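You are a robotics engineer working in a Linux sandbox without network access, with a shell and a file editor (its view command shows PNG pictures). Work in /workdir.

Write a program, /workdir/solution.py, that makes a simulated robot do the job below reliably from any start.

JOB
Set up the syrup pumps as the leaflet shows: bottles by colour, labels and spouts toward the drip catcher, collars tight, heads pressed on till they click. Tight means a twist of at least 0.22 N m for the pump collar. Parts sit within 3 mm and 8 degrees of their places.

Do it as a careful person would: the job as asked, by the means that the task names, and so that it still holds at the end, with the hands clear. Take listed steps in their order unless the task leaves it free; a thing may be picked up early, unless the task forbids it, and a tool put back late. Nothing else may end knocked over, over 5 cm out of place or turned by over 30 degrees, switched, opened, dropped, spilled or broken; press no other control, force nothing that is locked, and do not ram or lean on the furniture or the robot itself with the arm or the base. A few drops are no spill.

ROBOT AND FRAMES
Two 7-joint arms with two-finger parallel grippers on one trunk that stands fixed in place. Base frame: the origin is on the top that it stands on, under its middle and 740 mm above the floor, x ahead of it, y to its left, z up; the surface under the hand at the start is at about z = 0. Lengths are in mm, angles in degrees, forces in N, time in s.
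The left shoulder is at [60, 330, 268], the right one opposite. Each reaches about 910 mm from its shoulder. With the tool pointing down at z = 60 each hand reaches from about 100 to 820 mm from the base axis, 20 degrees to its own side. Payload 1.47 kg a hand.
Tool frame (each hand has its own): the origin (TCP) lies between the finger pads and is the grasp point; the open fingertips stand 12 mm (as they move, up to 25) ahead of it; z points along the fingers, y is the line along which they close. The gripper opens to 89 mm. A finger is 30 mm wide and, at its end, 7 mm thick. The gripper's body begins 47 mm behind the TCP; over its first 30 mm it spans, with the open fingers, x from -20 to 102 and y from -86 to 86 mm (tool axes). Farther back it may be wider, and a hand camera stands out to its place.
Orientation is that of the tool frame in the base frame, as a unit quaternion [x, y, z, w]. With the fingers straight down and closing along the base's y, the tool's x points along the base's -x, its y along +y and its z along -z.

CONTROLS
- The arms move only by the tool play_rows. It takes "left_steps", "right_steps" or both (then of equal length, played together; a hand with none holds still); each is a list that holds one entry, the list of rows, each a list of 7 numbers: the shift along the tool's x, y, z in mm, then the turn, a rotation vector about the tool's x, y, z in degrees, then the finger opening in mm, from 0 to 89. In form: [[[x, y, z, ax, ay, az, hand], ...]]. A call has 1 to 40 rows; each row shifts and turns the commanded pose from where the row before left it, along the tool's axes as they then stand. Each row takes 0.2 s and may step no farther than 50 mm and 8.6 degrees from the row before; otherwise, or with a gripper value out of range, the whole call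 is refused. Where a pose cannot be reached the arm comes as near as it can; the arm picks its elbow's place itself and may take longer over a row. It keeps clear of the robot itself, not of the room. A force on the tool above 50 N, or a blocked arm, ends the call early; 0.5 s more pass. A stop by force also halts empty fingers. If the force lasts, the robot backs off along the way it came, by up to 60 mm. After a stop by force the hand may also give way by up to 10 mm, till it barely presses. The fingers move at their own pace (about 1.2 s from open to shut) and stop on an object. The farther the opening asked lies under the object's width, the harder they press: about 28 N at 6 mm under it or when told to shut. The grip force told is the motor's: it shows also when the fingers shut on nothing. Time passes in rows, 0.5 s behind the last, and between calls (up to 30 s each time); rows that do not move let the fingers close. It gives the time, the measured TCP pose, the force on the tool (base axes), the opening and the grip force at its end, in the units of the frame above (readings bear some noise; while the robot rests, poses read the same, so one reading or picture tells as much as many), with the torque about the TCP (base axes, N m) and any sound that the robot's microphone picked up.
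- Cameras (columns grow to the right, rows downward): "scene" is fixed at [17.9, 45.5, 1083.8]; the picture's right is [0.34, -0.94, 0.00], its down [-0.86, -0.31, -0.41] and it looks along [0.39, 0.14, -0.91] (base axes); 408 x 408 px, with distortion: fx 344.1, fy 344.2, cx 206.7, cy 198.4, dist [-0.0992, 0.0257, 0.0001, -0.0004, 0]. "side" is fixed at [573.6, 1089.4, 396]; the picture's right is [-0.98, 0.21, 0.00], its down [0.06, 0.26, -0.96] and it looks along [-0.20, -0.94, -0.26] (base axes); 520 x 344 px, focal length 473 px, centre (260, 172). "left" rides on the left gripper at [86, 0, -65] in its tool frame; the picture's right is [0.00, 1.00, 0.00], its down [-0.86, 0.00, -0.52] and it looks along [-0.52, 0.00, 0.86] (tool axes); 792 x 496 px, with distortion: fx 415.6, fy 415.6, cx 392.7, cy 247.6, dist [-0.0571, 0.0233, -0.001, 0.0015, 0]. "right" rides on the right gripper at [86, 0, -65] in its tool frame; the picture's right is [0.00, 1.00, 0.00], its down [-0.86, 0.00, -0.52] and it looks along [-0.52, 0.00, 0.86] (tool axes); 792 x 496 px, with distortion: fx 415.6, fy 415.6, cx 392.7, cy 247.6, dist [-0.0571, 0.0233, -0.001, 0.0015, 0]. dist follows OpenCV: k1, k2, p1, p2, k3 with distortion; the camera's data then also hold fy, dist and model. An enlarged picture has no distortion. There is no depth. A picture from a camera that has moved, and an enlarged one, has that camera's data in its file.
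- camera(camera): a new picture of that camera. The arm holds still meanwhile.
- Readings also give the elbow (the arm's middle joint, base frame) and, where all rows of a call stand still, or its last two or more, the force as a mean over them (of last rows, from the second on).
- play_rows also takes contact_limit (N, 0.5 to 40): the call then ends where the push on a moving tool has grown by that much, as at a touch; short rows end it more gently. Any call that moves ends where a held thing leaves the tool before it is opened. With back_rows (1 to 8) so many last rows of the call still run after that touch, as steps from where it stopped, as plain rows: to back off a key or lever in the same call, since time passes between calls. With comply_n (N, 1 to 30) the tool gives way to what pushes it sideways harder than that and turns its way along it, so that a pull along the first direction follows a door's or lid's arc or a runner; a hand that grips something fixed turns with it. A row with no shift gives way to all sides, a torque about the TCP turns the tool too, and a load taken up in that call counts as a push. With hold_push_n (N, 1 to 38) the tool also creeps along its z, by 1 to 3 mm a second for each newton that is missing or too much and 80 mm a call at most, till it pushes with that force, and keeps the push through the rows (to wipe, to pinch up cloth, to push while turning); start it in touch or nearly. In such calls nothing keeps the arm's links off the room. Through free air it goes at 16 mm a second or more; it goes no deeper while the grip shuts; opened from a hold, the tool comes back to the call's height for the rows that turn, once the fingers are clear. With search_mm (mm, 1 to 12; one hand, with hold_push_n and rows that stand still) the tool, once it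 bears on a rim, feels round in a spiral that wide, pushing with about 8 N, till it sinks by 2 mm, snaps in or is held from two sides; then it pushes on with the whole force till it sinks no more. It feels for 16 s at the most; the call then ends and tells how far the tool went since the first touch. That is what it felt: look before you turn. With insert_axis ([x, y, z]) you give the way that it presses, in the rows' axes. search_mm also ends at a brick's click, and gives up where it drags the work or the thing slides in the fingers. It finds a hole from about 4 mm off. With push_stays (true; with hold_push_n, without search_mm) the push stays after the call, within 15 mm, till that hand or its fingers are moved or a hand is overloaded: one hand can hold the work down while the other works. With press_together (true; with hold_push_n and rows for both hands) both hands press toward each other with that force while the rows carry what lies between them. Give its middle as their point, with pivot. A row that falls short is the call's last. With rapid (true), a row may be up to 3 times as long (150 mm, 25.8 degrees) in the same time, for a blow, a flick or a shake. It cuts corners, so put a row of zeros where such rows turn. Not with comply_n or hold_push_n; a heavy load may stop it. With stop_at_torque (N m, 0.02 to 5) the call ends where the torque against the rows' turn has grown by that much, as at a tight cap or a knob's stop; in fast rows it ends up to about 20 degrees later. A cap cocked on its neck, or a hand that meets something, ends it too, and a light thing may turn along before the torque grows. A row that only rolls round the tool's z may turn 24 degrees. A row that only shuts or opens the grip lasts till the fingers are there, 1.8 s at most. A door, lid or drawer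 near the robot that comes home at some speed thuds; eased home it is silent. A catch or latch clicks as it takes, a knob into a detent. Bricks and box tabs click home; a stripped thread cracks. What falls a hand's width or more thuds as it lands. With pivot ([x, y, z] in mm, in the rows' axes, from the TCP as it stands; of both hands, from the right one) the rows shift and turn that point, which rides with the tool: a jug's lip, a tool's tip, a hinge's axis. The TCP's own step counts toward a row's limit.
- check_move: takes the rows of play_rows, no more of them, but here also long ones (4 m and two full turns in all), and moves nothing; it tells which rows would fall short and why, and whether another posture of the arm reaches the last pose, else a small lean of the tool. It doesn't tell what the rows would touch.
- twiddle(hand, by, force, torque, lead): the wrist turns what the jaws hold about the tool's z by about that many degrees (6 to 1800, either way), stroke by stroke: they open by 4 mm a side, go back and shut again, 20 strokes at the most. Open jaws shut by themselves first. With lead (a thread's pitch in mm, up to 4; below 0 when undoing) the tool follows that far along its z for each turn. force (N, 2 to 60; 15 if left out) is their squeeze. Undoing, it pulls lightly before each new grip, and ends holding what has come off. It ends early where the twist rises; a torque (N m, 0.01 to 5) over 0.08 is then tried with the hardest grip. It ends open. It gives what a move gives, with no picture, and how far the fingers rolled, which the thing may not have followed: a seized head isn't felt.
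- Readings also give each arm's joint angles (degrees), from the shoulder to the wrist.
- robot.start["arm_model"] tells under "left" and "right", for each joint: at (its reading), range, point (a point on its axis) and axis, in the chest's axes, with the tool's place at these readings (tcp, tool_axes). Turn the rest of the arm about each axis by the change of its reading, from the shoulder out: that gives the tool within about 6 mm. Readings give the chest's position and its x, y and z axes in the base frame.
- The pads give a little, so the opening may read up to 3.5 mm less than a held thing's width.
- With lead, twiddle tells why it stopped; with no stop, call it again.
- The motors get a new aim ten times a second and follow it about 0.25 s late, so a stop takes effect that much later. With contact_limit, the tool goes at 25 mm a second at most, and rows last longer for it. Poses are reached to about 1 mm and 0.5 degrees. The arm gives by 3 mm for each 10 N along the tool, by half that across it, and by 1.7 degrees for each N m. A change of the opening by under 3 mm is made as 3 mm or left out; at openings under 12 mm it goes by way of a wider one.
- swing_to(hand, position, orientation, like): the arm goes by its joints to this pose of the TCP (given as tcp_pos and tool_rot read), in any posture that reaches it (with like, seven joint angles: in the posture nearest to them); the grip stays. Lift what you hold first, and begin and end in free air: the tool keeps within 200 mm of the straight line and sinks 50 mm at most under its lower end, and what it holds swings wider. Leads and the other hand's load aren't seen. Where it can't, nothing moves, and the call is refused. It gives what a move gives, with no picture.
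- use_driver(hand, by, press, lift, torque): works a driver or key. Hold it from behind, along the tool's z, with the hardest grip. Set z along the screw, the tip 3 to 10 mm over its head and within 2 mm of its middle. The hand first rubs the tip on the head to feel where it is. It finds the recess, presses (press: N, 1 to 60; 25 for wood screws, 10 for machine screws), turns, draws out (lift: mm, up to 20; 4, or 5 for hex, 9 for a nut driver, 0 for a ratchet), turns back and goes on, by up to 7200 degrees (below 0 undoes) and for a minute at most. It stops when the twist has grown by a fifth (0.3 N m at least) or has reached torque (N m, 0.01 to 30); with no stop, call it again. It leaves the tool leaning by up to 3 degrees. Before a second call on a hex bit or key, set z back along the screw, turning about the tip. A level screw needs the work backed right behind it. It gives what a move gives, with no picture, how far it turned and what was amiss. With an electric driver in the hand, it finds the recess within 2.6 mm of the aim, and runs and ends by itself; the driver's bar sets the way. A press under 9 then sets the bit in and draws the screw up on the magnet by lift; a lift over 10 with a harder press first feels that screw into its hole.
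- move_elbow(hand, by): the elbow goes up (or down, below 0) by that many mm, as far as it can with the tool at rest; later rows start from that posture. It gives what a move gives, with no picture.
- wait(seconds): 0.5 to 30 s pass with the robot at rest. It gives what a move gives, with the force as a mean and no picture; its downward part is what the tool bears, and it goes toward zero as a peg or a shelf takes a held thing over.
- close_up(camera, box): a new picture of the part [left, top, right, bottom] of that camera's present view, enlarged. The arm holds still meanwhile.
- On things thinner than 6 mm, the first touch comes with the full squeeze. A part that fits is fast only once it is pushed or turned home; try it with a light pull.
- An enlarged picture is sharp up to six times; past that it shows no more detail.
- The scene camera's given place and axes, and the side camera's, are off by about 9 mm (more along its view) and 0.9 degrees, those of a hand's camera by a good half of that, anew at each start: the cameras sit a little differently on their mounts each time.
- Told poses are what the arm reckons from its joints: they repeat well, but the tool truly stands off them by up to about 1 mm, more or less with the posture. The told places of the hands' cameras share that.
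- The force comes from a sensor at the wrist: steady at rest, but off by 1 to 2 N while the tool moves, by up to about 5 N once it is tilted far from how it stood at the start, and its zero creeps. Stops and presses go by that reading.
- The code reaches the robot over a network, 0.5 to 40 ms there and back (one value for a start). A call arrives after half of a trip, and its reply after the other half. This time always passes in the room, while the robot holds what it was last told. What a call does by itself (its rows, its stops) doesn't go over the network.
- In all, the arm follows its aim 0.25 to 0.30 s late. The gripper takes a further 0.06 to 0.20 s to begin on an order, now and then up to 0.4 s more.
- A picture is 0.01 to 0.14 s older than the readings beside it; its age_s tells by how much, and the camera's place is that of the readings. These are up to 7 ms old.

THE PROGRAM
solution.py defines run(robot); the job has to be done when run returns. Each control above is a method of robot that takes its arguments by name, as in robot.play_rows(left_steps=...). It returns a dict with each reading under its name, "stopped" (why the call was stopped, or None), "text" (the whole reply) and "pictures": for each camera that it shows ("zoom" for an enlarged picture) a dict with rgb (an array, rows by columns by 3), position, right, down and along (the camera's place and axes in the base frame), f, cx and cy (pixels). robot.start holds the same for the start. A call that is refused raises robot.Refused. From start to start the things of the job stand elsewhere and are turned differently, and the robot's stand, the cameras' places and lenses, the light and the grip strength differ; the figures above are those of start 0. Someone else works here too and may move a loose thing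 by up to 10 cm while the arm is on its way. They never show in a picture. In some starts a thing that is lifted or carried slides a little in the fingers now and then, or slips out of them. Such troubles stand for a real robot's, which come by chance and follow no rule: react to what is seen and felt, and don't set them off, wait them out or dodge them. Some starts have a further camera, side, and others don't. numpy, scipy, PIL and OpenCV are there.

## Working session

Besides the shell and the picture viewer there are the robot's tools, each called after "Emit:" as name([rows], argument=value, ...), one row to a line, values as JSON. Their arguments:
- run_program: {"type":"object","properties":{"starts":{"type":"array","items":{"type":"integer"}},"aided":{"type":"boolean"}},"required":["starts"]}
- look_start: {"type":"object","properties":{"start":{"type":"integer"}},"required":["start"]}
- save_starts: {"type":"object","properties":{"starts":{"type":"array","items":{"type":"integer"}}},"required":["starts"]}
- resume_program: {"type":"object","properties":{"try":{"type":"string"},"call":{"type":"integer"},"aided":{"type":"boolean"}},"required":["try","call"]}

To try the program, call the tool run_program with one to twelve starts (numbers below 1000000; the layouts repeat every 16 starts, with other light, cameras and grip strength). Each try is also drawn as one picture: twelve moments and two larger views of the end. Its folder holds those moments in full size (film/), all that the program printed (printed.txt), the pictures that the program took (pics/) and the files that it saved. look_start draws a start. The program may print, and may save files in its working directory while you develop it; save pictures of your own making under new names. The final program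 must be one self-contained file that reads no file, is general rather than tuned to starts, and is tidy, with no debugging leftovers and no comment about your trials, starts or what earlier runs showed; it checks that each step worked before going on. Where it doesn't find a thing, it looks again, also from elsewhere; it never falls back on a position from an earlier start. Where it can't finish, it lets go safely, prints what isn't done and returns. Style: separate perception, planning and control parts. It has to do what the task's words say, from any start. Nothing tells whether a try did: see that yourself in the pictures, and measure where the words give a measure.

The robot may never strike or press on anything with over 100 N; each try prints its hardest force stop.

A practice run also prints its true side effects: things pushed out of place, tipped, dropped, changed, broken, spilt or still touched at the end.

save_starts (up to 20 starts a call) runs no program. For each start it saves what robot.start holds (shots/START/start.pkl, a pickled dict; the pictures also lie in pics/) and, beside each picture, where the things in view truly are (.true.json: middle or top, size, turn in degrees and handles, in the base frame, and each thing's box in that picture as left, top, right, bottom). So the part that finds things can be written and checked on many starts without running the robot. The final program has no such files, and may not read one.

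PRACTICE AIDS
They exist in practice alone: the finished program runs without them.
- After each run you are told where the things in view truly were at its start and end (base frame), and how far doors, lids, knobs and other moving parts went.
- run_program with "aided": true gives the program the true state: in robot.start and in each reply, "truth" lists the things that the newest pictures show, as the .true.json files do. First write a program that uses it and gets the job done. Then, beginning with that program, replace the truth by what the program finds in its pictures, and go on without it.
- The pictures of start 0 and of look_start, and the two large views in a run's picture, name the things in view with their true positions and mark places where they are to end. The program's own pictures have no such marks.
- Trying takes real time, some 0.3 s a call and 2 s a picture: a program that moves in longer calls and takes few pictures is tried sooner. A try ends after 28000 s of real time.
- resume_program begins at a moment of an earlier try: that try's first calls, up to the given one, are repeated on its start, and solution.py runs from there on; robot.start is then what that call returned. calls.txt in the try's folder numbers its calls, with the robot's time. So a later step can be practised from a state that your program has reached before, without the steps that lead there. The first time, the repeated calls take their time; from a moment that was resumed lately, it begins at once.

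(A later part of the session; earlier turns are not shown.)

```bash
cd /workdir; wc -l src/*; cat src/e_plan.py; cat x/q45.py
```

```text
    96 src/a_geometry.py
   322 src/b_models.py
   298 src/c_vision.py
   138 src/d_chart.py
   474 src/d_survey.py
   555 src/e_plan.py
   200 src/f_control.py
   322 src/g_job.py
   427 src/h_steps.py
    66 src/x_base.py
    99 src/z_debug.py
  2997 total

# =============================================================================
# Planning: grasps, places to look from, and routes between them
# =============================================================================

SENSES = {"left": 1, "right": -1}
FINGERS_DOWN = twist(about_y=180)
WRIST_BEHIND, WRIST_ASIDE, ARM_LONGEST, ARM_SHORTEST = 247.0, 76.0, 638.0, 135.0
ROW_SHIFT, CARRYING_SHIFT, SWEEP_STEP, ROW_TURN = 44.0, 32.0, 30.0, 8.2


def tool_pose(point, azimuth, lean=0.0):
    """The tool with its camera looking toward the azimuth and its fingers leaning that way."""
    return upright(*point, azimuth) @ twist(about_y=-lean) @ FINGERS_DOWN


def looking_at(camera, target, azimuth, distance, lean=0.0):
    """The tool's pose that puts the target in the middle of the picture; camera is its pose in the tool's frame."""
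    tool = tool_pose((0, 0, 0), azimuth, lean)
    return twist(*(target - mapped(tool @ camera, (0, 0, distance)))) @ tool


def azimuth_and_lean(tool):
    """The tool's turn about the upright, and the rotation vector that then tips it."""
    axis = np.cross(-UP, tool[:3, 2])
    lean = unit(axis) * np.degrees(np.arctan2(length(axis), -tool[2, 2]))
    return yaw_of(twist(0, 0, 0, *-lean) @ tool @ FINGERS_DOWN), lean


def wrist_of(side, tool):
    return tool[:3, 3] - WRIST_BEHIND * tool[:3, 2] - SHOULDERS[side]


def stretch(side, tool):
    """The distance from the shoulder to the wrist joint."""
    wrist = wrist_of(side, tool)
    return length(wrist - WRIST_ASIDE * unit(wrist - tool[:3, 2] * (wrist @ tool[:3, 2])))


def slant_of(tool):
    """The angle between the fingers and straight down."""
    return 180 - tilt_of(tool)


def slanted(tool):
    return slant_of(tool) > 42


def roll_of(side, tool):
    """About the last joint's angle, counted so that the ends of its range lie near 0 and 360."""
    return (azimuth_and_lean(tool)[0] - heading(wrist_of(side, tool))) % 360


def in_reach(side, tool, spare_roll=11.0):
    return (ARM_SHORTEST < stretch(side, tool) < ARM_LONGEST
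            and spare_roll < roll_of(side, tool) < 360 - spare_roll)


def robot_in_the_way(side):
    """The parts of the robot from which a hand has to keep away."""
    return [*TRUNK, *(Thing("arm", KEPT_FROM_OWN_FOOT if other == side else KEPT_FROM_OTHER_ARM, upright(*shoulder[:2]))
                      for other, shoulder in SHOULDERS.items())]


def highest(side, tool, wanted):
    """The wanted height for this pose, or the nearest lower one that the arm reaches."""
    return next((z for z in np.arange(wanted, 30.0, -5.0)
                 if stretch(side, raised(tool, z - tool[2, 3])) < ARM_LONGEST), min(wanted, 30.0))


def fan(radius, turn, lean, bearings):
    """Poses round the left shoulder, above all things, from which the camera takes in the table."""
    return [tool_pose((*(SHOULDERS["left"] + radius * direction(bearing))[:2], 350.0), bearing + turn, lean)
            for bearing in bearings]


SURVEYS = (fan(470, -45, 5, (-5, 25, 55)) + fan(470, -90, -18, range(48, -81, -16))
           + fan(300, 90, -18, range(-80, 49, 32)),
           fan(500, 60, -8, range(56, -73, -21)) + fan(340, -90, -10, range(-100, 81, 30)))


@cache
def gripper_shape(opening, upward):
    wrist = [] if upward is None else [Posed(WRIST_ROOM, twist(z=-WRIST_BEHIND, about_z=upward))]
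    return Shape(finger_solids(opening) + PALM + CAMERA_MOUNT + wrist)


def gripper_at(tool, opening):
    """The gripper as a thing. The wrist counts where it comes down among the things."""
    upward = 15 * round(heading(tool[2, :3]) / 15) if slanted(tool) else None
    return Thing("gripper", gripper_shape(round(opening), upward), tool)


def lowest(thing):
    return (thing.shape.points @ thing.pose[2, :3]).min() + thing.pose[2, 3]


def gap(mover, others, enough):
    """The least distance from a thing to the others, counted up to enough."""
    least, middle = enough, mover.middle
    for other in others:
        near = least + mover.shape.radius
        if length(other.middle - middle) - other.shape.radius > near or other.distance(middle[None])[0] > near:
            continue
        pair = (mover, other) if other.shape.radius > 110 else (other, mover)
        points = mapped(pair[0].pose, pair[0].shape.points)
        points = points[length(points - pair[1].middle, axis=1) < pair[1].shape.radius + least]
        if len(points):
            least = min(least, pair[1].distance(points).min())
    return least


def clearance(tools, opening, others, load=None, enough=30.0):
    """The least gap of the gripper, and of a load posed in the tool's frame, over these poses."""
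    least = enough
    for tool in tools:
        least = gap(gripper_at(tool, opening), others, least)
        if load is not None:
            least = gap(load.at(tool @ load.pose), others, least)
        if least < -5:
            break
    return least


def vantages(side, camera, points, azimuth, distance, lean, others):
    """Free poses near the one described from which the camera sees the points, the nearest first."""
    for turn, farther, more in sorted(itertools.product((0, -20, 20, -40, 40), (0, 50, -40, 100), (0, -15, 15, -30)),
                                      key=lambda change: length(np.divide(change, (20, 50, 15)))):
        tool = looking_at(camera, points.mean(0), azimuth + turn, distance + farther, lean + more)
        if in_reach(side, tool) and clearance([tool], 89, others) >= 25:
            hidden = np.any([hidden_by(thing, points, (tool @ camera)[:3, 3]) for thing in others], axis=0)
            if hidden.mean() < 0.1:
                yield tool


def line(start, goal, shift=ROW_SHIFT, turn=ROW_TURN):
    """Poses, a row apart, straight from the start to the goal."""
    step = untwist(inverse(start) @ goal)
    count = max(1, int(np.ceil(max(length(step[:3]) / shift, length(step[3:]) / turn))))
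    return [start @ twist(*step * (index + 1) / count) for index in range(count)]


def sweep(side, start, goal, bulge, timing):
    """Poses at z = 0 that go round the shoulder from under the start to under the goal.

    The hand turns during the part of the way that timing gives, in the sense that keeps its last joint in range.
    """
    shoulder = SHOULDERS[side][:2]
    ends = [pose[:2, 3] - shoulder for pose in (start, goal)]
    radii, bearing = [length(end) for end in ends], heading(ends[0])
    swing = heading(ends[1]) - bearing
    (azimuth, lean), (last_azimuth, last_lean) = azimuth_and_lean(start), azimuth_and_lean(goal)
    turn = roll_of(side, goal) - roll_of(side, start) + swing
    turn += wrapped(last_azimuth - azimuth - turn)
    way = abs(np.radians(swing)) * max(radii) + abs(radii[1] - radii[0]) + 2 * abs(bulge)
    turning = np.hypot(turn, length(last_lean - lean)) / (timing[1] - timing[0])
    poses = []
    for share in np.linspace(0, 1, int(max(way / SWEEP_STEP, turning / (ROW_TURN - 0.4))) + 2):
        turned = np.clip((share - timing[0]) / (timing[1] - timing[0]), 0, 1)
        radius = radii[0] + share * (radii[1] - radii[0]) + bulge * np.sin(np.pi * share)
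        pose = twist(0, 0, 0, *(lean + turned * (last_lean - lean))) @ tool_pose((0, 0, 0), azimuth + turned * turn)
        pose[:2, 3] = shoulder + radius * direction(bearing + share * swing)[:2]
        poses.append(pose)
    return poses


def over_things(side, level, first_z, last_z, cruising_z, is_clear):
    """The level poses, raised to the cruising height and over what is in the way; None if the arm is too short."""
    gone = np.cumsum([0, *itertools.starmap(apart, itertools.pairwise(level))])
    left, heights = gone[-1] - gone, []
    wanted = np.max([np.minimum(cruising_z, np.minimum(first_z + gone, last_z + left)),
                     first_z - gone, last_z - 2 * left], axis=0)
    for pose, z in zip(level, wanted):
        top = highest(side, pose, 560.0)
        heights.append(next((z for z in np.arange(min(z, top), top + 1, 15) if is_clear(raised(pose, z))), None))
        if heights[-1] is None:
            return None
    ramps = np.max(heights - 2 * np.maximum(abs(gone - gone[:, None]) - SWEEP_STEP / 2, 0), axis=1)
    return [raised(pose, highest(side, pose, z)) for pose, z in zip(level, ramps)]


def routes(side, start, goal, opening, others, load=None):
    """Ways from pose to pose that keep clear of the others, the roomy and plain ones first.

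    An empty hand goes high; a load goes low, so that it has not far to fall.
    """
    spare_roll = min(11.0, *(abs(wrapped(roll_of(side, end))) for end in (start, goal))) - 3
    hanging = max(24.0, -(load.points @ start[2, :3]).min()) if load else 24.0
    pace = CARRYING_SHIFT if load else ROW_SHIFT

    def room(pose, enough):
        movers = [gripper_at(pose, opening), *([load.at(pose @ load.pose)] if load else [])]
        return clearance([pose], opening, others, load, min(enough, *map(lowest, movers)))

    def keeps(pose, margin):
        margin = min(margin, *(end_gap - 1 + 0.1 * apart(pose, end) for end, end_gap in ends))
        return room(pose, margin) >= margin

    ends = [(end, room(end, 30.0)) for end in (start, goal)]
    for margin, timing, bulge, over in itertools.product(
            (22.0, 8.0) if ends[1][1] > 0 else (), ((0, 1), (0.5, 1), (0, 0.5)), (0, -70, 70, 140, -140, -220),
            (40,) if load else (165, 60)):
        corners = over_things(side, sweep(side, start, goal, bulge, timing), start[2, 3], goal[2, 3], hanging + over,
                              lambda pose: keeps(pose, margin))
        if corners:
            poses = [pose for first, second in itertools.pairwise([start, *corners, goal])
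                     if not np.allclose(first, second, atol=1e-3) for pose in line(first, second, pace)] or [goal]
            if (all(in_reach(side, pose, spare_roll) for pose in poses[:-1] if apart(pose, start) > 1)
                    and all(keeps(pose, 0.6 * margin if margin > 10 else margin - 3) for pose in poses)):
                yield poses


def round_shoulder(side, bearing, radius, z, roll):
    return tool_pose((*(SHOULDERS[side] + radius * direction(bearing))[:2], z), bearing + roll)


def home(side, roll=180.0):
    """A pose in free air, far from the wall."""
    return round_shoulder(side, {"left": 40, "right": 60}[side], 400, 400, roll)


# From home to where an arm is out of the other's way; the right one folds to pass the wall.
PARKING = {"left": [round_shoulder("left", 135, 490, 420, 180)],
           "right": [round_shoulder("right", bearing, radius, z, 270)
                     for bearing, radius, z in ((50, 165, 380), (-125, 165, 380), (-125, 490, 420))]}


ANY_TURN = tuple(range(0, 360, 15))
ANY_LEAN = (0, -12, 12, -24, 24, -34, 34)
ANY_SIDE = (-60, -75, -90, 30, -120, 120, -150, 150)
FROM_ABOVE = (-60, -75, -90, -105, -120)
ANY_ROLL = (0, -18, 18, -35, 35)
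APPROACH, RETREAT, OVER_TABLE = 75.0, 60.0, 2.5


@dataclass(frozen=True)
class Hold:
    """How a standing part of some kind is taken."""
    width: float            # between the pads
    height: float           # on the part, down to which the fingertips reach
    spare: float            # the opening exceeds the width by this on the way in
    squeeze: float          # and lies under it by this to hold
    lift: float             # how far the part is drawn out
    hover: float            # how far above its place it is brought
    alike: tuple            # turns of the part that come to the same
    turns: tuple = ANY_TURN             # of the tool against the part
    leans: tuple = ANY_LEAN
    shifts: tuple = ((0, 0),)           # along the part's x and z

    def pinch(self, point, turn, lean):
        """The tool's pose that has the point between the pads, just behind their ends."""
        return tool_pose(point, turn, lean) @ twist(z=6 - fingertips_ahead(self.width))

    def grasps(self, part):
        """The tool's poses in the part's frame, each with a cost for being less sure than the plain one."""
        for (along, higher), lean, turn in itertools.product(self.shifts, self.leans, self.turns):
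            lower_corner = 6 * np.cos(np.radians(lean)) + 15 * np.sin(np.radians(abs(lean)))
            yield (self.pinch((along, 0, self.height + higher + max(6.0, lower_corner - 3)), turn, lean),
                   0.3 * abs(lean) + 0.025 * lean ** 2 + 0.15 * abs(along) + higher)

    def off_the_table(self, tool):
        """The pose drawn up between the jaws, so far that the fingertips keep off the table, open and shut."""
        tips = np.vstack([lattice((-15, 15), (-opening / 2 - 7, opening / 2 + 7), [fingertips_ahead(opening)])
                          for opening in (self.width, self.width + self.spare)])
        way = UP - tool[:3, 1] * tool[2, 1]
        return twist(*way / way[2] * max(OVER_TABLE - mapped(tool, tips)[:, 2].min(), 0)) @ tool


@dataclass(frozen=True)
class FallenHold(Hold):
    """How a fallen part is taken: so slantwise that the wrist can turn it over. The turns count from level jaws."""
    span: tuple = (0, 0)    # of the heights on the part at which the pads may bear; they aim at the height
    facets: int = 1         # the pads lie flat on the part every so many degrees round it

    def grasps(self, part):
        down, axis = -part.pose[2, :3], np.outer(spaced(*self.span, 1.0), UP)
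        level = self.facets * round(heading(down) / self.facets)
        rolls = ([(level + half + turn, abs(turn)) for half in (0, 180) for turn in self.turns]
                 if abs(down[2]) < 0.9 else [(turn, 0) for turn in ANY_TURN])
        for lean, (turn, askew), aside, higher in itertools.product(self.leans, rolls, (0, -4, 4), spaced(-7, 7, 3.5)):
            tool = part.pose @ self.pinch(aside * direction(turn) + UP * (self.height + higher), turn, lean)
            if slant_of(tool) < 66:
                held = inverse(part.pose) @ self.off_the_table(tool)
                on_pads = mapped(inverse(held), axis) - UP * (fingertips_ahead(self.width) - 15)
                if (borne := np.count_nonzero((abs(on_pads) < 13).all(1))) >= 6:
                    yield held, 0.5 * max(14 - borne, 0) + 0.3 * (abs(aside) + abs(higher) + askew)


@dataclass(frozen=True)
class EndsHold(Hold):
    """How a short part that lies on its side is taken by its two ends."""

    def grasps(self, part):
        if abs(part.pose[2, 2]) < 0.3:
            for turn, lean in itertools.product(self.turns, self.leans):
                tool = self.pinch(mapped(part.pose, UP * self.height), heading(part.pose[:3, 2]) + turn, lean)
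                yield inverse(part.pose) @ self.off_the_table(tool), 12 + 0.2 * abs(lean)


HOLDS = {
    "catcher": Hold(50, CATCHER_TOP - 6, 16, 9, 40, 32, (0, 180), (0, 180), shifts=((0, 0), (-70, 0), (70, 0))),
< truncated lines 315-319 >
...2, 6, 16, 9, 40, 32, (0,), (90, 270, 60, 120, 240, 300)),
}
FALLEN_HOLDS = {
    "bottle": FallenHold(50, 80, 20, 9, 40, 36, ANY_TURN, (0,), ANY_SIDE[:4], span=(50, 100), facets=90),
    "body": FallenHold(10, 147, 14, 10, 40, 125, ANY_TURN, ANY_ROLL, ANY_SIDE[:4], span=(129, 161)),
    "collar": FallenHold(36.5, 11.5, 14, 9, 40, 72, ANY_TURN, ANY_ROLL[:3], ANY_SIDE, span=(0, 19)),
    "spring": FallenHold(20.5, 17.5, 14, 4, 40, 52, ANY_TURN, ANY_ROLL[:3], ANY_SIDE[:4], span=(2, 23)),
    "head": FallenHold(24, 1, 14, 9, 40, 32, ANY_TURN, ANY_ROLL[:3], ANY_SIDE[1:], span=(0, 18)),
}
# Where a fallen part can also be taken just to lay it down elsewhere.
SHIFTING_HOLDS = {
    "bottle": [FallenHold(50, 50, 20, 9, 40, 36, ANY_TURN, (0,), FROM_ABOVE, span=(10, 100), facets=90)],
    "body": [FallenHold(19.3, 94, 12, 8, 60, 40, ANY_TURN, ANY_ROLL, FROM_ABOVE, span=(77, 111)),
             FallenHold(6.1, 48, 14, 6, 60, 40, ANY_TURN, ANY_ROLL, FROM_ABOVE, span=(25, 70)),
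             FallenHold(6.1, 22, 14, 6, 90, 40, ANY_TURN, ANY_ROLL, FROM_ABOVE, span=(2, 45))],
    "collar": [EndsHold(19.6, 9.8, 14, 8, 40, 40, ANY_TURN, (90, 270))],
    "spring": [EndsHold(24, 12.5, 14, 3, 40, 40, ANY_TURN, (90, 270))],
    "head": [EndsHold(27.5, 13.7, 16, 8, 40, 40, ANY_TURN, (90, 270))],
}


def hold_for(part):
    return (HOLDS if part.standing else FALLEN_HOLDS)[part.name]


def goes_straight_in(part):
    """A fallen part is first stood on the table, if it can stand and the fingers let it reach the table."""
    return part.standing or part.name in ("body", "head")


def backed_off(part, tool, by):
    """The open hand moved back from a part: upward from a high one, else along its own axis."""
    return raised(tool, by) if part.middle[2] > 45 and not slanted(tool) else tool @ twist(z=-by)


def drawn_out(part, hold, tool):
    """The tool once it has lifted the part clear of where it rests."""
    if not part.standing or slanted(tool):
        return raised(tool, hold.lift)
    return backed_off(part, tool, hold.hover if part.pose[2, 3] > 100 else hold.lift)


@dataclass
class Plan:
    """A way to move a part: the arm, the grasp in the part's frame, and the part's pose at the end."""
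    part: Thing
    hold: Hold
    side: str
    held: np.ndarray
    cost: float
    place: np.ndarray = None
    pocket: int = None      # None if the place is on the table

    @property
    def grasp(self):
        return self.part.pose @ self.held

    @property
    def release(self):
        return self.place @ self.held


def tightness(gap_left):
    return 60 * np.exp(-gap_left / 5)


def slant_cost(tool):
    return 0.15 * max(slant_of(tool) - 36, 0)


def pick_cost(side, part, hold, tool, others):
    """What it costs to take the part with the tool at this pose; None if that can't be done."""
    way = [*(backed_off(part, tool, by) for by in (0, 25, 50, APPROACH)), drawn_out(part, hold, tool)]
    closed = gripper_at(tool, hold.width + 3)
    if (not all(in_reach(side, pose) for pose in (way[0], *way[-2:])) or lowest(closed) < 0.5
            or gap(closed, [part], 5.0) < 0):
        return None
    if (kept := clearance(way, hold.width + hold.spare, others, enough=25.0)) < 1:
        return None
    stretches = [stretch(side, pose) for pose in (way[0], *way[-2:])]
    return (tightness(kept) + slant_cost(tool) + 0.01 * abs(roll_of(side, tool) - 180)
            + 0.15 * max(max(stretches) - 590, 0) + 0.8 * max(190 - min(stretches), 0))


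def place_cost(side, hold, placed, tool, others):
    """What it costs to let a part go with the tool at this pose; None if that can't be done.

    A part that is laid on its side may be let go a little early, when the fingertips meet the table.
    """
    way = [tool, raised(tool, 30), backed_off(placed, tool, RETREAT), raised(tool, max(hold.hover, RETREAT))]
    if (slant_of(tool) > 95 or not all(in_reach(side, pose, 14.0) for pose in (way[0], *way[-2:]))
            or (early := max(0.5 - lowest(gripper_at(tool, hold.width)), 0)) > (0 if placed.standing else 11)):
        return None
    if (kept := clearance(way, hold.width + 10, others, enough=20.0)) < 1:
        return None
    return (tightness(kept) + slant_cost(tool) + 2 * early + 0.15 * max(stretch(side, way[-1]) - 570, 0)
            + 0.1 * max(260 - stretch(side, tool), 0))


def picks(side, part, others, more_holds=()):
    """The ways in which this arm can take the part, as plans that have no place yet."""
    others = [other for other in others if other is not part]
    return [Plan(part, hold, side, held, doubt + cost) for hold in (hold_for(part), *more_holds)
            for held, doubt in hold.grasps(part)
            if (cost := pick_cost(side, part, hold, part.pose @ held, others)) is not None]


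def same_places(part, hold, place):
    """The poses that come to the same as the place. A fallen part may be rolled, as long as it stays on the table."""
    if part.at(place).standing:
        return [place @ spin for spin in turns(*hold.alike)]
    return [place @ spin for spin in turns(*ANY_TURN) if lowest(part.at(place @ spin)) > lowest(part.at(place)) - 1]


def plans(taken, place, pocket, others):
    """The ways to go on from these picks to the place, best first. Fallen parts are let go with the jaws level."""
    found, ends, poses = [], {}, {}
    for pick in taken:
        around, ways = [other for other in others if other is not pick.part], []
        if pick.hold not in poses:
            poses[pick.hold] = same_places(pick.part, pick.hold, place)
        for pose in poses[pick.hold]:
            end, placed = pose @ pick.held, pick.part.at(pose)
            if not placed.standing and abs(end[2, 1]) > 0.15:
                continue
            if (key := (pick.hold, *np.round(end, 2).ravel())) not in ends:
                ends[key] = place_cost(pick.side, pick.hold, placed, end, around)
            if ends[key] is not None:
                cost = (pick.cost + ends[key] + 2 * (placed.middle - pick.part.at(place).middle)[2]
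                        + 0.02 * abs(roll_of(pick.side, end) - roll_of(pick.side, pick.grasp)))
                ways.append(replace(pick, cost=cost, place=pose, pocket=pocket))
        found += sorted(ways, key=lambda plan: plan.cost)[:1 if pick.part.standing else None]
    return unlike(found)


def unlike(found):
    """The plans in the order of their costs, without those that differ little from a cheaper one."""
    kept = {}
    for plan in sorted(found, key=lambda plan: plan.cost):
        kept.setdefault(tuple(np.round(np.r_[plan.grasp[:3, :3].ravel(), plan.release[:3, :3].ravel(),
                                             plan.held[:2, 3] / 300], 1)), plan)
    return list(kept.values())


def way_of(plan, start, others):
    """The legs of the tool's whole way for a plan, or None if one of them has no clear route."""
    part, hold, tool, end = plan.part, plan.hold, plan.grasp, plan.release
    lifted, load = drawn_out(part, hold, tool), part.at(inverse(plan.held))
    there = next(routes(plan.side, start, backed_off(part, tool, APPROACH), hold.width + hold.spare, others), None)
    carry = there and next(routes(plan.side, lifted, raised(end, hold.hover), hold.width,
                                  [other for other in others if other is not part], load), None)
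    return carry and [there, [tool], [lifted], carry, [end], [backed_off(part.at(plan.place), end, RETREAT)]]


def lying_rests(part):
    """The ways in which a fallen part can be laid down: on its side, or as it lies now if it can't drop far."""
    rests = [resting(part.shape, *attitude) for attitude in RESTING[part.name] if 45 < attitude[0] < 135]
    present = twist(*-part.middle[:2], -lowest(part)) @ part.pose
    if part.middle[2] - lowest(part) < 20 and all(length(rest[2, :3] - present[2, :3]) > 0.1 for rest in rests):
        rests.append(present)
    return rests


def spare_spots(part, others, most):
    """Open places on the table where a part can wait: amid the other things, and handy for both arms."""
    middles = np.array([thing.middle[:2] for thing in others if thing.name != "wall"], np.float32)
    hull, spots = cv2.convexHull(middles), lattice(range(100, 600, 25), range(-200, 700, 25), [20])
    spots = spots[[cv2.pointPolygonTest(hull, tuple(spot[:2]), True) > 0 for spot in spots]]
    room = np.min([other.distance(spots) for other in others if other is not part], axis=0)
    room -= length(part.shape.points[:, :2], axis=1).max()
    reaches = np.array([length(spots[:, :2] - shoulder[:2], axis=1) for shoulder in SHOULDERS.values()])
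    worth = (np.minimum(room, 90 if part.standing else 150) - 0.3 * np.maximum(abs(reaches[0] - 400) - 120, 0)
             - 0.05 * reaches[1])
    found = []
    for index in np.argsort(-worth):
        place = upright(*spots[index, :2])
        if room[index] > 15 and len(found) < most and all(apart(place, other) > 70 for other in found):
            found.append(place)
    return found


def open_places(part, rest, others):
    """The part's poses at the spare spots, resting in this way and turned in any way that makes a difference."""
    spins = turns(0) if rest[2, 2] < -0.9 or (rest[2, 2] > 0.9 and hold_for(part).alike == ANY_TURN) else turns(*FACES)
    places = [spot @ spin @ rest for spot in spare_spots(part.at(rest), others, 6 if part.standing else 4)
              for spin in spins]
    return [place for place in places if gap(part.at(place), others, 12.0) >= 12]


PUSHING = [twist(0, 0, 0, *lean * direction(way)) @ tool_pose((0, 0, 0), azimuth)
           for lean in (0, 12, 24, 36) for way in (ANY_TURN[::3] if lean else [0]) for azimuth in ANY_TURN[::2]]


def pushing_way(part, point, shift, floor, attitude, others):
    """The shut left hand's poses above, behind and beyond a point of the part; None if it has no room for them."""
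    tips = mapped(attitude, lattice((-15, 15), (-7, 7), [fingertips_ahead(0)]))
    tool = twist(*point[:2] - tips.mean(0)[:2], floor + OVER_TABLE - tips[:, 2].min()) @ attitude
    beyond = twist(*shift - ((tips - tips.mean(0)) @ unit(shift)).max() * unit(shift)) @ tool
    for back in spaced(15, 45, 6):
        behind = twist(*-back * unit(shift)) @ tool
        down = line(behind, backed_off(part, behind, APPROACH), 15)
        if (not all(in_reach("left", pose) for pose in (down[-1], behind, beyond))
                or clearance([behind], 0, others, enough=5.0) < 2):
            return None
        if clearance([behind, *down], 0, [part], enough=5.0) > 3:
            way = [*down, *line(behind, beyond, 15)]
            return (down[-1], behind, beyond) if clearance(way, 0, others, enough=5.0) > 2 else None
    return None


def pushing_ways(part, point, shift, floor, others):
    """The ways to push a point of the part by the shift, with the fingertips just above the floor."""
    return filter(None, (pushing_way(part, point, shift, floor, attitude, others) for attitude in PUSHING))


def nudges(catcher, place, others):
    """Ways to push the catcher toward its place in the tray, first from the side where it juts out most."""
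    faces = ([((110 * end, 0, 10), (-end, 0, 0)) for end in (-1, 1)]
             + [((90 * end, 25 * edge, 10), (0, -edge, 0)) for end in (-1, 1) for edge in (-1, 1)])
    pushes = [(mapped(catcher.pose, point), mapped(place, point), place[:3, :3] @ inward) for point, inward in faces]
    for point, goal, inward in sorted(pushes, key=lambda push: (push[0] - push[1]) @ push[2]):
        if (jut := (goal - point) @ inward) > 0.5:
            yield from itertools.islice(pushing_ways(catcher, point, (jut + 1.5) * inward, TRAY_RIM, others), 6)


def rakes(part, others):
    """Ways to push a part into the open with the shut fingertips; those that gain the most room come first."""
    def room(point):
        return min(other.distance(np.array([[*point[:2], 100.0]]))[0] for other in others)

    def slides(shift):
        return all(gap(part.at(twist(*share * shift) @ part.pose), others, 5.0) > min(gap(part, others, 5.0), 3) - 1
                   for share in (0.25, 0.5, 0.75, 1))

    count = int(np.ceil(part.shape.height / 45))
    points = mapped(part.pose, np.outer(np.arange(count) + 0.5, UP * part.shape.height / count))
    shifts = [shift for stroke in (90, 50) for way in ANY_TURN if slides(shift := stroke * direction(way))]
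    for point, shift in sorted(itertools.product(points, shifts), key=lambda push: -room(sum(push)))[:40]:
        if room(point + shift) > room(point) + 15:
            yield from itertools.islice(pushing_ways(part, point, shift, max(lowest(part), 0), others), 2)


def stances(point, azimuths, stroke, opening, others):
    """The left hand's upright poses at the point with room to turn on by the stroke, the best first."""
    costs = {}
    for azimuth in azimuths:
        tools = [tool_pose(point, azimuth + turned) for turned in spaced(0, stroke, 20)]
        if all(in_reach("left", tool, 35.0) for tool in tools) and (kept := clearance(tools, opening, others)) > 1:
            costs[azimuth] = tightness(kept) + 0.01 * abs(roll_of("left", tools[0]) + stroke / 2 - 180)
    return [tool_pose(point, azimuth) for azimuth in sorted(costs, key=costs.get)]
from cp import *
import pickle
D=pickle.load(open('/workdir/v/postures.pkl','rb'))
def bend(side,tool):
    wrist=wrist_of(side,tool); out=direction(heading(wrist)); z=tool[:3,2]
    lean=np.degrees(np.arctan2(z@out,-z[2]))
    w=np.array([wrist@out,wrist[2]])-76*np.array([np.cos(np.radians(lean)),np.sin(np.radians(lean))])
    s=length(w); ang=np.degrees(np.arccos(np.clip((s*s+351.2**2-297.7**2)/(2*s*351.2),-1,1)))
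    return np.degrees(np.arctan2(w[1],w[0]))-ang-12.75+90-lean, np.degrees(np.arcsin(z@np.cross(UP,out)))
def swivel(x):
    S=SHOULDERS[x['side']]; a=unit(x['P'][4]-S); e=x['P'][3]-S; u=unit(UP-a*a[2]); return np.degrees(np.arctan2(e@np.cross(u,a),e@u))
for x in D:
    x['b'],x['s']=bend(x['side'],x['tool']); x['sw']=swivel(x); x['roll']=roll_of(x['side'],x['tool'])
    x['wd']=Thing('w',WALL,x['wall']).distance(x['P'][3:4])[0] if x['wall'] is not None else 999
pickle.dump(D,open('/workdir/v/postures2.pkl','wb'))
for side in ('left','right'):
    print(side,'rows: bend; cols: |side lean| 0-8,8-16,16-28,28-45,45+  (n, median, max |swivel|)')
    for lo,hi in itertools.pairwise([-90,-30,-15,-5,5,12,20,30,45,70,100,180]):
        row=[]
        for a,b in itertools.pairwise([0,8,16,28,45,91]):
            v=[abs(x['sw']) for x in D if x['side']==side and lo<=x['b']<hi and a<=abs(x['s'])<b]
            row.append(f"{len(v):6d} {np.median(v):3.0f} {max(v):3.0f}" if v else ' '*14)
        print(f'{lo:4d}..{hi:3d}',' |'.join(row))
print('nearest wall (elbow):')
for side in ('left','right'):
    for x in sorted([x for x in D if x['side']==side],key=lambda x:x['wd'])[:10]: print(side,x['run'],x['st'],x['n'],x['J'],round(x['wd']),'b',round(x['b']),'s',round(x['s']),'sw',round(x['sw']),'roll',round(x['roll']))
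```

```bash
cd /workdir; cat src/g_job.py
```

```text
# =============================================================================
# Control: looking, taking and carrying
# =============================================================================

ABOVE_ALL, PLAINLY_NEW = 350.0, 0.38
# How a load may have given between the pads: it has only swung, or sunk by about so much. Each with its spread.
SLIDES = ((0, (1, 0, 1, 0, 6, 0)), *((sunk, (4, 0, 6, 0, 6, 0)) for sunk in (3, 13, 23)))


class Worker:
    """One arm at work among the things on the bench, while the other stays out of its way."""

    def __init__(self, robot):
        self.hand, self.idle = Hand(robot, "left"), Hand(robot, "right")
        self.bench = Bench()
        self.plan = None        # the one that is being carried out
        self.load = None        # the part in the fingers, posed in the tool's frame

    @property
    def carried(self):
        return self.load.at(self.hand.pose @ self.load.pose)

    def obstacles(self, *without, side=None):
        return self.bench.things(*without) + robot_in_the_way(side or self.hand.side)

    def try_routes(self, hand, goal):
        """Goes to the goal by a clear route that the arm can follow; tells whether there was one."""
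        for poses in itertools.islice(routes(hand.side, hand.aim, goal, hand.asked, self.obstacles(), self.load), 5):
            if hand.can_follow(poses):
                hand.go_among(poses, self.bench.things())
                return True
        NOTE("no route", goal[:3, 3])
        return False

    def straighten(self):
        """Brings the arm back into its plain posture, in free air."""
        hand = self.hand
        goal = home(hand.side, np.clip(roll_of(hand.side, hand.aim), 60, 300))
        if not self.try_routes(hand, goal):
            hand.rise(goal[2, 3])
        if hand.pose[2, 3] > ABOVE_ALL - 10:
            with contextlib.suppress(Setback):
                hand.swing(goal)

    def reach(self, goal):
        """Goes to the goal, if need be in another posture; tells whether the arm got there."""
        if self.try_routes(self.hand, goal):
            return True
        if not self.hand.contorted:
            return False
        self.straighten()
        return self.try_routes(self.hand, goal)

    def travel(self, goal):
        if not self.reach(goal):
            raise Setback(f"the {self.hand.side} arm has no clear way")

    def park(self):
        self.hand.asked = 20.0
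        for goal in PARKING[self.hand.side]:
            self.travel(goal)
        self.hand, self.idle = self.idle, self.hand

    def make_room(self):
        """Lifts both hands above all things, and takes the right arm out of the way."""
        for hand in (self.hand, self.idle):
            hand.rise(ABOVE_ALL)
        self.hand, self.idle = self.idle, self.hand
        self.park()

    def use(self, side):
        """Makes this arm the one at work."""
        if side != self.hand.side:
            self.travel(home(self.hand.side))
            self.park()
            for goal in [*PARKING[side][-2::-1], home(side)]:
                self.travel(goal)
        if self.hand.contorted:
            self.straighten()

    def look_at(self, points, azimuth, distance, lean=0.0, margin=15.0):
        """Goes to where the camera sees the points, and returns that view; None if it gets to no such place."""
        hand = self.hand
        hand.asked = 89.0
        for tool in itertools.islice(vantages(hand.side, hand.camera, points, azimuth, distance, lean,
                                              self.obstacles()), 3):
            if self.reach(tool):
                return hand.look(points, margin)
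        return None

    def calibrate(self, fingers):
        """Looks at the caddy from all sides to learn how the camera sits; returns the views."""
        mount, caddy = self.hand.mount, self.bench.caddy
        inward = heading(SHOULDERS[self.hand.side] - caddy.middle)
        top = mapped(caddy.pose, lattice((-130, 0, 130), (-72, 0, 72), [CADDY_TOP + 1]))
        views = [self.look_at(top, inward + turn, distance, lean, 30.0) for turn, distance, lean
                 in ((125, 400, 0), (65, 300, -20), (0, 430, 10), (0, 260, 0), (-65, 420, -20), (-125, 300, 0))]
        views, before = [view for view in views if view], mount.error
        match = calibrate(mount, views, caddy, 4.0, self.bench.things(caddy), fingers)
        NOTE("calibrated", mount.error, match, len(views))
        if not match.good(0.72):
            mount.error = before
            raise Setback("the caddy does not show clearly")
        self.bench.move_station(upright(*match.pose[:2, 3], 0, yaw_of(match.pose)))
        return views

    def read_tags(self, views):
        """Which colour goes into which pocket; where the tags do not show, the leaflet's order stands."""
        caddy, others = self.bench.caddy, self.bench.things(self.bench.caddy)
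        view = self.look_at(mapped(caddy.pose, np.vstack(TAGS) - (0, 1, 0)), yaw_of(caddy.pose) + 90, 280)
        self.bench.colours = pocket_colours(caddy, [view] if view else views, others) or LEAFLET_COLOURS

    def look_at_side(self, bottle, turn):
        """A view of the side that faces -y after this turn of the bottle's frame; the view also corrects that frame."""
        side = bottle.pose @ twist(about_z=turn)
        patches = mapped(side, LABEL_PATCHES.reshape(-1, 3) - (0, 1, 0))
        if view := self.look_at(patches, yaw_of(side) + 90, 230, margin=60.0):
            if (match := self.sight(bottle, (4, 4, 0, 0, 0, 3), view)).good():
                bottle.pose = match.pose
        return view

    def read_label(self, bottle, views=()):
        """Looks at the bottle's sides, as far as the camera gets at them, till it is clear which bears the label."""
        if len(bottle.label_turns) > 1:
            narrow_label(bottle, views, self.bench.things(bottle))
        for turn in FACES:
            if turn in bottle.label_turns and len(bottle.label_turns) > 1 and (view := self.look_at_side(bottle, turn)):
                narrow_label(bottle, [view], self.bench.things(bottle))

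    def look_round(self, feet, size):
        """Views from three sides, as far as the camera gets there, of where a part of this size may be."""
        spot, extent = self.bench.free_point(feet.mean(0)), max(np.ptp(feet[:, :2], axis=0).max() / 2 + size, 55.0)
        inward = heading(SHOULDERS["left"] - spot)
        return [view for turn in (-95, 0, 95)
                if (view := self.look_at(spot[None], inward + turn, 230 + size, margin=extent))]

    def examine(self, feet, sure, views):
        """Looks for the missing parts at a place. If the camera can't get near, these views do."""
        bench = self.bench
        if bench.missing():
            close = self.look_round(feet, max(PARTS[name].radius for name in bench.missing()))
            spot = Thing("spot", SPRING, twist(*bench.free_point(feet.mean(0)) - SPRING.middle))
            bench.examine(feet, sure, close if len(close) > 1 else close + best_views(views, spot, bench.things(), 3))

    def find_again(self, part):
        """Looks how a part has come to rest that may have rolled since it was let go."""
        self.use("left")
        feet = feet_around(part.points * (1, 1, 0))
        if views := self.look_round(feet, part.shape.radius):
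            match = recognise(part.name, feet, views, self.bench.things(part) + ROBOT)
            NOTE("found again", part, match)
            if not match.good(TELLING[part.name] - LENIENCE):
                raise Setback(f"the {part.name} has rolled away")
            part.pose = match.pose

    def seek(self, views, near):
        """Looks wherever a missing part may have come to rest, the likely places first."""
        bench = self.bench
        novelties = bench.novelties(views) if bench.missing() else []
        NOTE("novelties", [(feet.mean(0), clearness) for feet, clearness in novelties])
        for feet, clearness in novelties:
            if clearness > PLAINLY_NEW:
                self.examine(feet, not bench.explains(feet), views)
        bench.find_standing(views)
        for feet in bench.hiding_places(near) + [feet for feet, clearness in novelties if clearness <= PLAINLY_NEW]:
            self.examine(feet, False, views)

    def look_over_table(self):
        """Yields ever more views of the table: one round of them, then another from elsewhere."""
        views = []
        self.use("left")
        for poses in SURVEYS:
            self.hand.asked = 89.0
            views += [self.hand.look() for tool in poses if self.reach(tool)]
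            if views:
                yield views

    def sort_stock(self, views):
        """Reads the bottles' colours and labels, and notes which parts are in their slots."""
        self.bench.name_bottles(views)
        for bottle in [part for part in self.bench.loose if part.name == "bottle" and part.standing]:
            self.read_label(bottle, views)
        self.bench.note_seated()

    def first_survey(self):
        """Finds all things, and how the camera sits."""
        for views in self.look_over_table():
            self.bench = bench = Bench()
            if bench.find_caddy(views):
                bench.find_fixtures(views)
                bench.find_standing(views)
                if not bench.missing():
                    break
        if not self.bench.caddy:
            raise Setback("the caddy does not show")
        self.read_tags(views + self.calibrate(self.hand.fingers_in(views)))
        bench.remember(views)
        self.sort_stock(views)

    def survey_again(self, near):
        """Finds what has moved or fallen, beginning near where something went wrong."""
        bench, found = self.bench, False
        for views in self.look_over_table():
            if found := bench.find_station(views):
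                bench.check_loose(views)
                bench.find_fixtures(views)
                self.seek(views, near)
                if not bench.missing():
                    break
        if not found:
            raise Setback("the caddy does not show")
        bench.doubt([])
        self.sort_stock(views)

    def sight(self, thing, spread, view=None, within=()):
        """The thing's match from where the hand is, near its expected pose. Within are the things that make it up."""
        view = view or self.hand.look(thing.points, 6 + max(spread[:3]))
        others = self.bench.things(thing, *within) + ([self.carried] if self.load else [])
        match = locate(thing, [view], spread, others)
        if thing.name == "head":
            match = with_spout(match, [view], others)
        NOTE("sight", thing.name, match, untwist(inverse(thing.pose) @ match.pose))
        return match

    def has_hold(self):
        return self.hand.grips and -4 < self.hand.opening - self.plan.hold.width < 2

    def check_load(self, view=None):
        """Makes sure that the part is still in the fingers, and finds how it sits there."""
        hand, name = self.hand, self.load.name
        if not self.has_hold():
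            raise Setback(f"the {name} is not in the fingers")
        if not hand.mount.known:
            return
        view = view or hand.look(self.carried.points, 10)
        pinch = hand.pose @ twist(z=fingertips_ahead(hand.opening) - 6)
        match = fit(self.carried, [view], (2, 0, 0, 0, 0, 0), (0, 0.5, 0.3, 0.3, 0.7, 0.3), axes=pinch)
        NOTE("in hand", name, match, untwist(inverse(pinch) @ match.pose @ inverse(self.carried.pose) @ pinch), TRUE(name, self.carried.middle))
        for sunk, spread in SLIDES:
            if match.good(0.9 if sunk < 10 else 0.7):
                break
            slid = fit(self.carried.at(raised(self.carried.pose, -sunk)), [view], spread, (0, 0.5) * 3, axes=pinch)
            NOTE("slid" if slid.share > match.share + 0.1 else "no slide", name, slid, untwist(inverse(pinch) @ slid.pose @ inverse(self.carried.pose) @ pinch))
            match = slid if slid.share > match.share + 0.1 else match
        if not match.good(0.65 if name == "catcher" else 0.35, 10):
            raise Setback(f"the {name} does not sit in the fingers as it should")
        self.load.pose = inverse(hand.pose) @ match.pose

    def approach(self, plan):
        """Goes to the plan's part and looks where exactly it is. Tells whether the plan still fits it."""
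        self.plan, part, hold = plan, plan.part, plan.hold
        self.hand.asked = hold.width + hold.spare
        self.travel(backed_off(part, plan.grasp, APPROACH))
        if not self.hand.mount.known:
            return True
        view = self.hand.look(part.points, 10)
        match = self.sight(part, (4.2, 4.2, 0, 0, 0, 0 if part.standing and hold.alike == ANY_TURN else 4), view)
        if not match.good(0.5):
            raise Setback(f"the {part.name} is not where it was")
        planned, part.pose = part.pose, match.pose
        if part.name == "collar" and overturned(part, view, self.bench.things(part)):
            part.pose = part.pose @ END_OVER_END
        return angle_between(planned, part.pose) < 12

    def take(self):
        """Grips the plan's part and lifts it."""
        hand, plan, part, hold = self.hand, self.plan, self.plan.part, self.plan.hold
        hand.move(backed_off(part, plan.grasp, 55))
        if hand.feel(plan.grasp, 6) and length(hand.pose[:3, 3] - plan.grasp[:3, 3]) > 2.5:
            raise Setback(f"the fingers met something beside the {part.name}")
        hand.set_fingers(hold.width - hold.squeeze)
        if not self.has_hold():
            hand.set_fingers(hold.width + hold.spare)
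            raise Setback(f"the fingers did not close on the {part.name}")
        self.load = part.at(inverse(hand.pose) @ part.pose)
        self.load.pose[1, 3] -= mapped(self.load.pose, UP * hold.height)[1]
        self.bench.loose.remove(part)
        hand.move(drawn_out(part, hold, hand.aim), 15)
        self.check_load()

    def holding_at(self, pose):
        """The tool's pose that brings the load to this pose."""
        return pose @ inverse(self.load.pose)

    def let_go(self, place):
        """Opens the fingers a little and draws the hand back. Returns the part, now loose at the place."""
        hand, part = self.hand, self.load.at(place)
        hand.set_fingers(self.plan.hold.width + (5 if part.name == "catcher" else 10))
        self.load = None
        self.bench.loose.append(part)
        hand.move(backed_off(part, hand.aim, RETREAT), 12)
        return part

    def set_down(self, place):
        """Lowers the load toward the place till it touches, and leaves it there. Returns the part."""
        if not self.hand.feel(self.holding_at(raised(place, 6)), 4):
            self.hand.feel(self.holding_at(raised(place, -4)), 4)
        return self.let_go(place)

    def put_back(self):
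        plan = self.plan
        if apart(self.carried.pose, plan.place) < 20:
            self.hand.rise(plan.release[2, 3] + plan.hold.hover)
        self.travel(drawn_out(plan.part, plan.hold, self.holding_at(plan.part.pose)))
        self.set_down(plan.part.pose)

    def put_down_here(self):
        self.set_down(raised(self.carried.pose, -lowest(self.carried)))

    def back_off(self):
        """After a setback: gets rid of what the hand still holds, and lifts it clear."""
        for way_out in (self.put_back, self.put_down_here):
            with contextlib.suppress(Setback):
                if self.load and self.hand.grips:
                    way_out()
        self.load = None
        self.bench.forget_near(self.hand.pose)
        with contextlib.suppress(Setback):
            self.hand.rise(max(self.hand.aim[2, 3] + 130, 260))
            self.hand.retrace(200.0)
```

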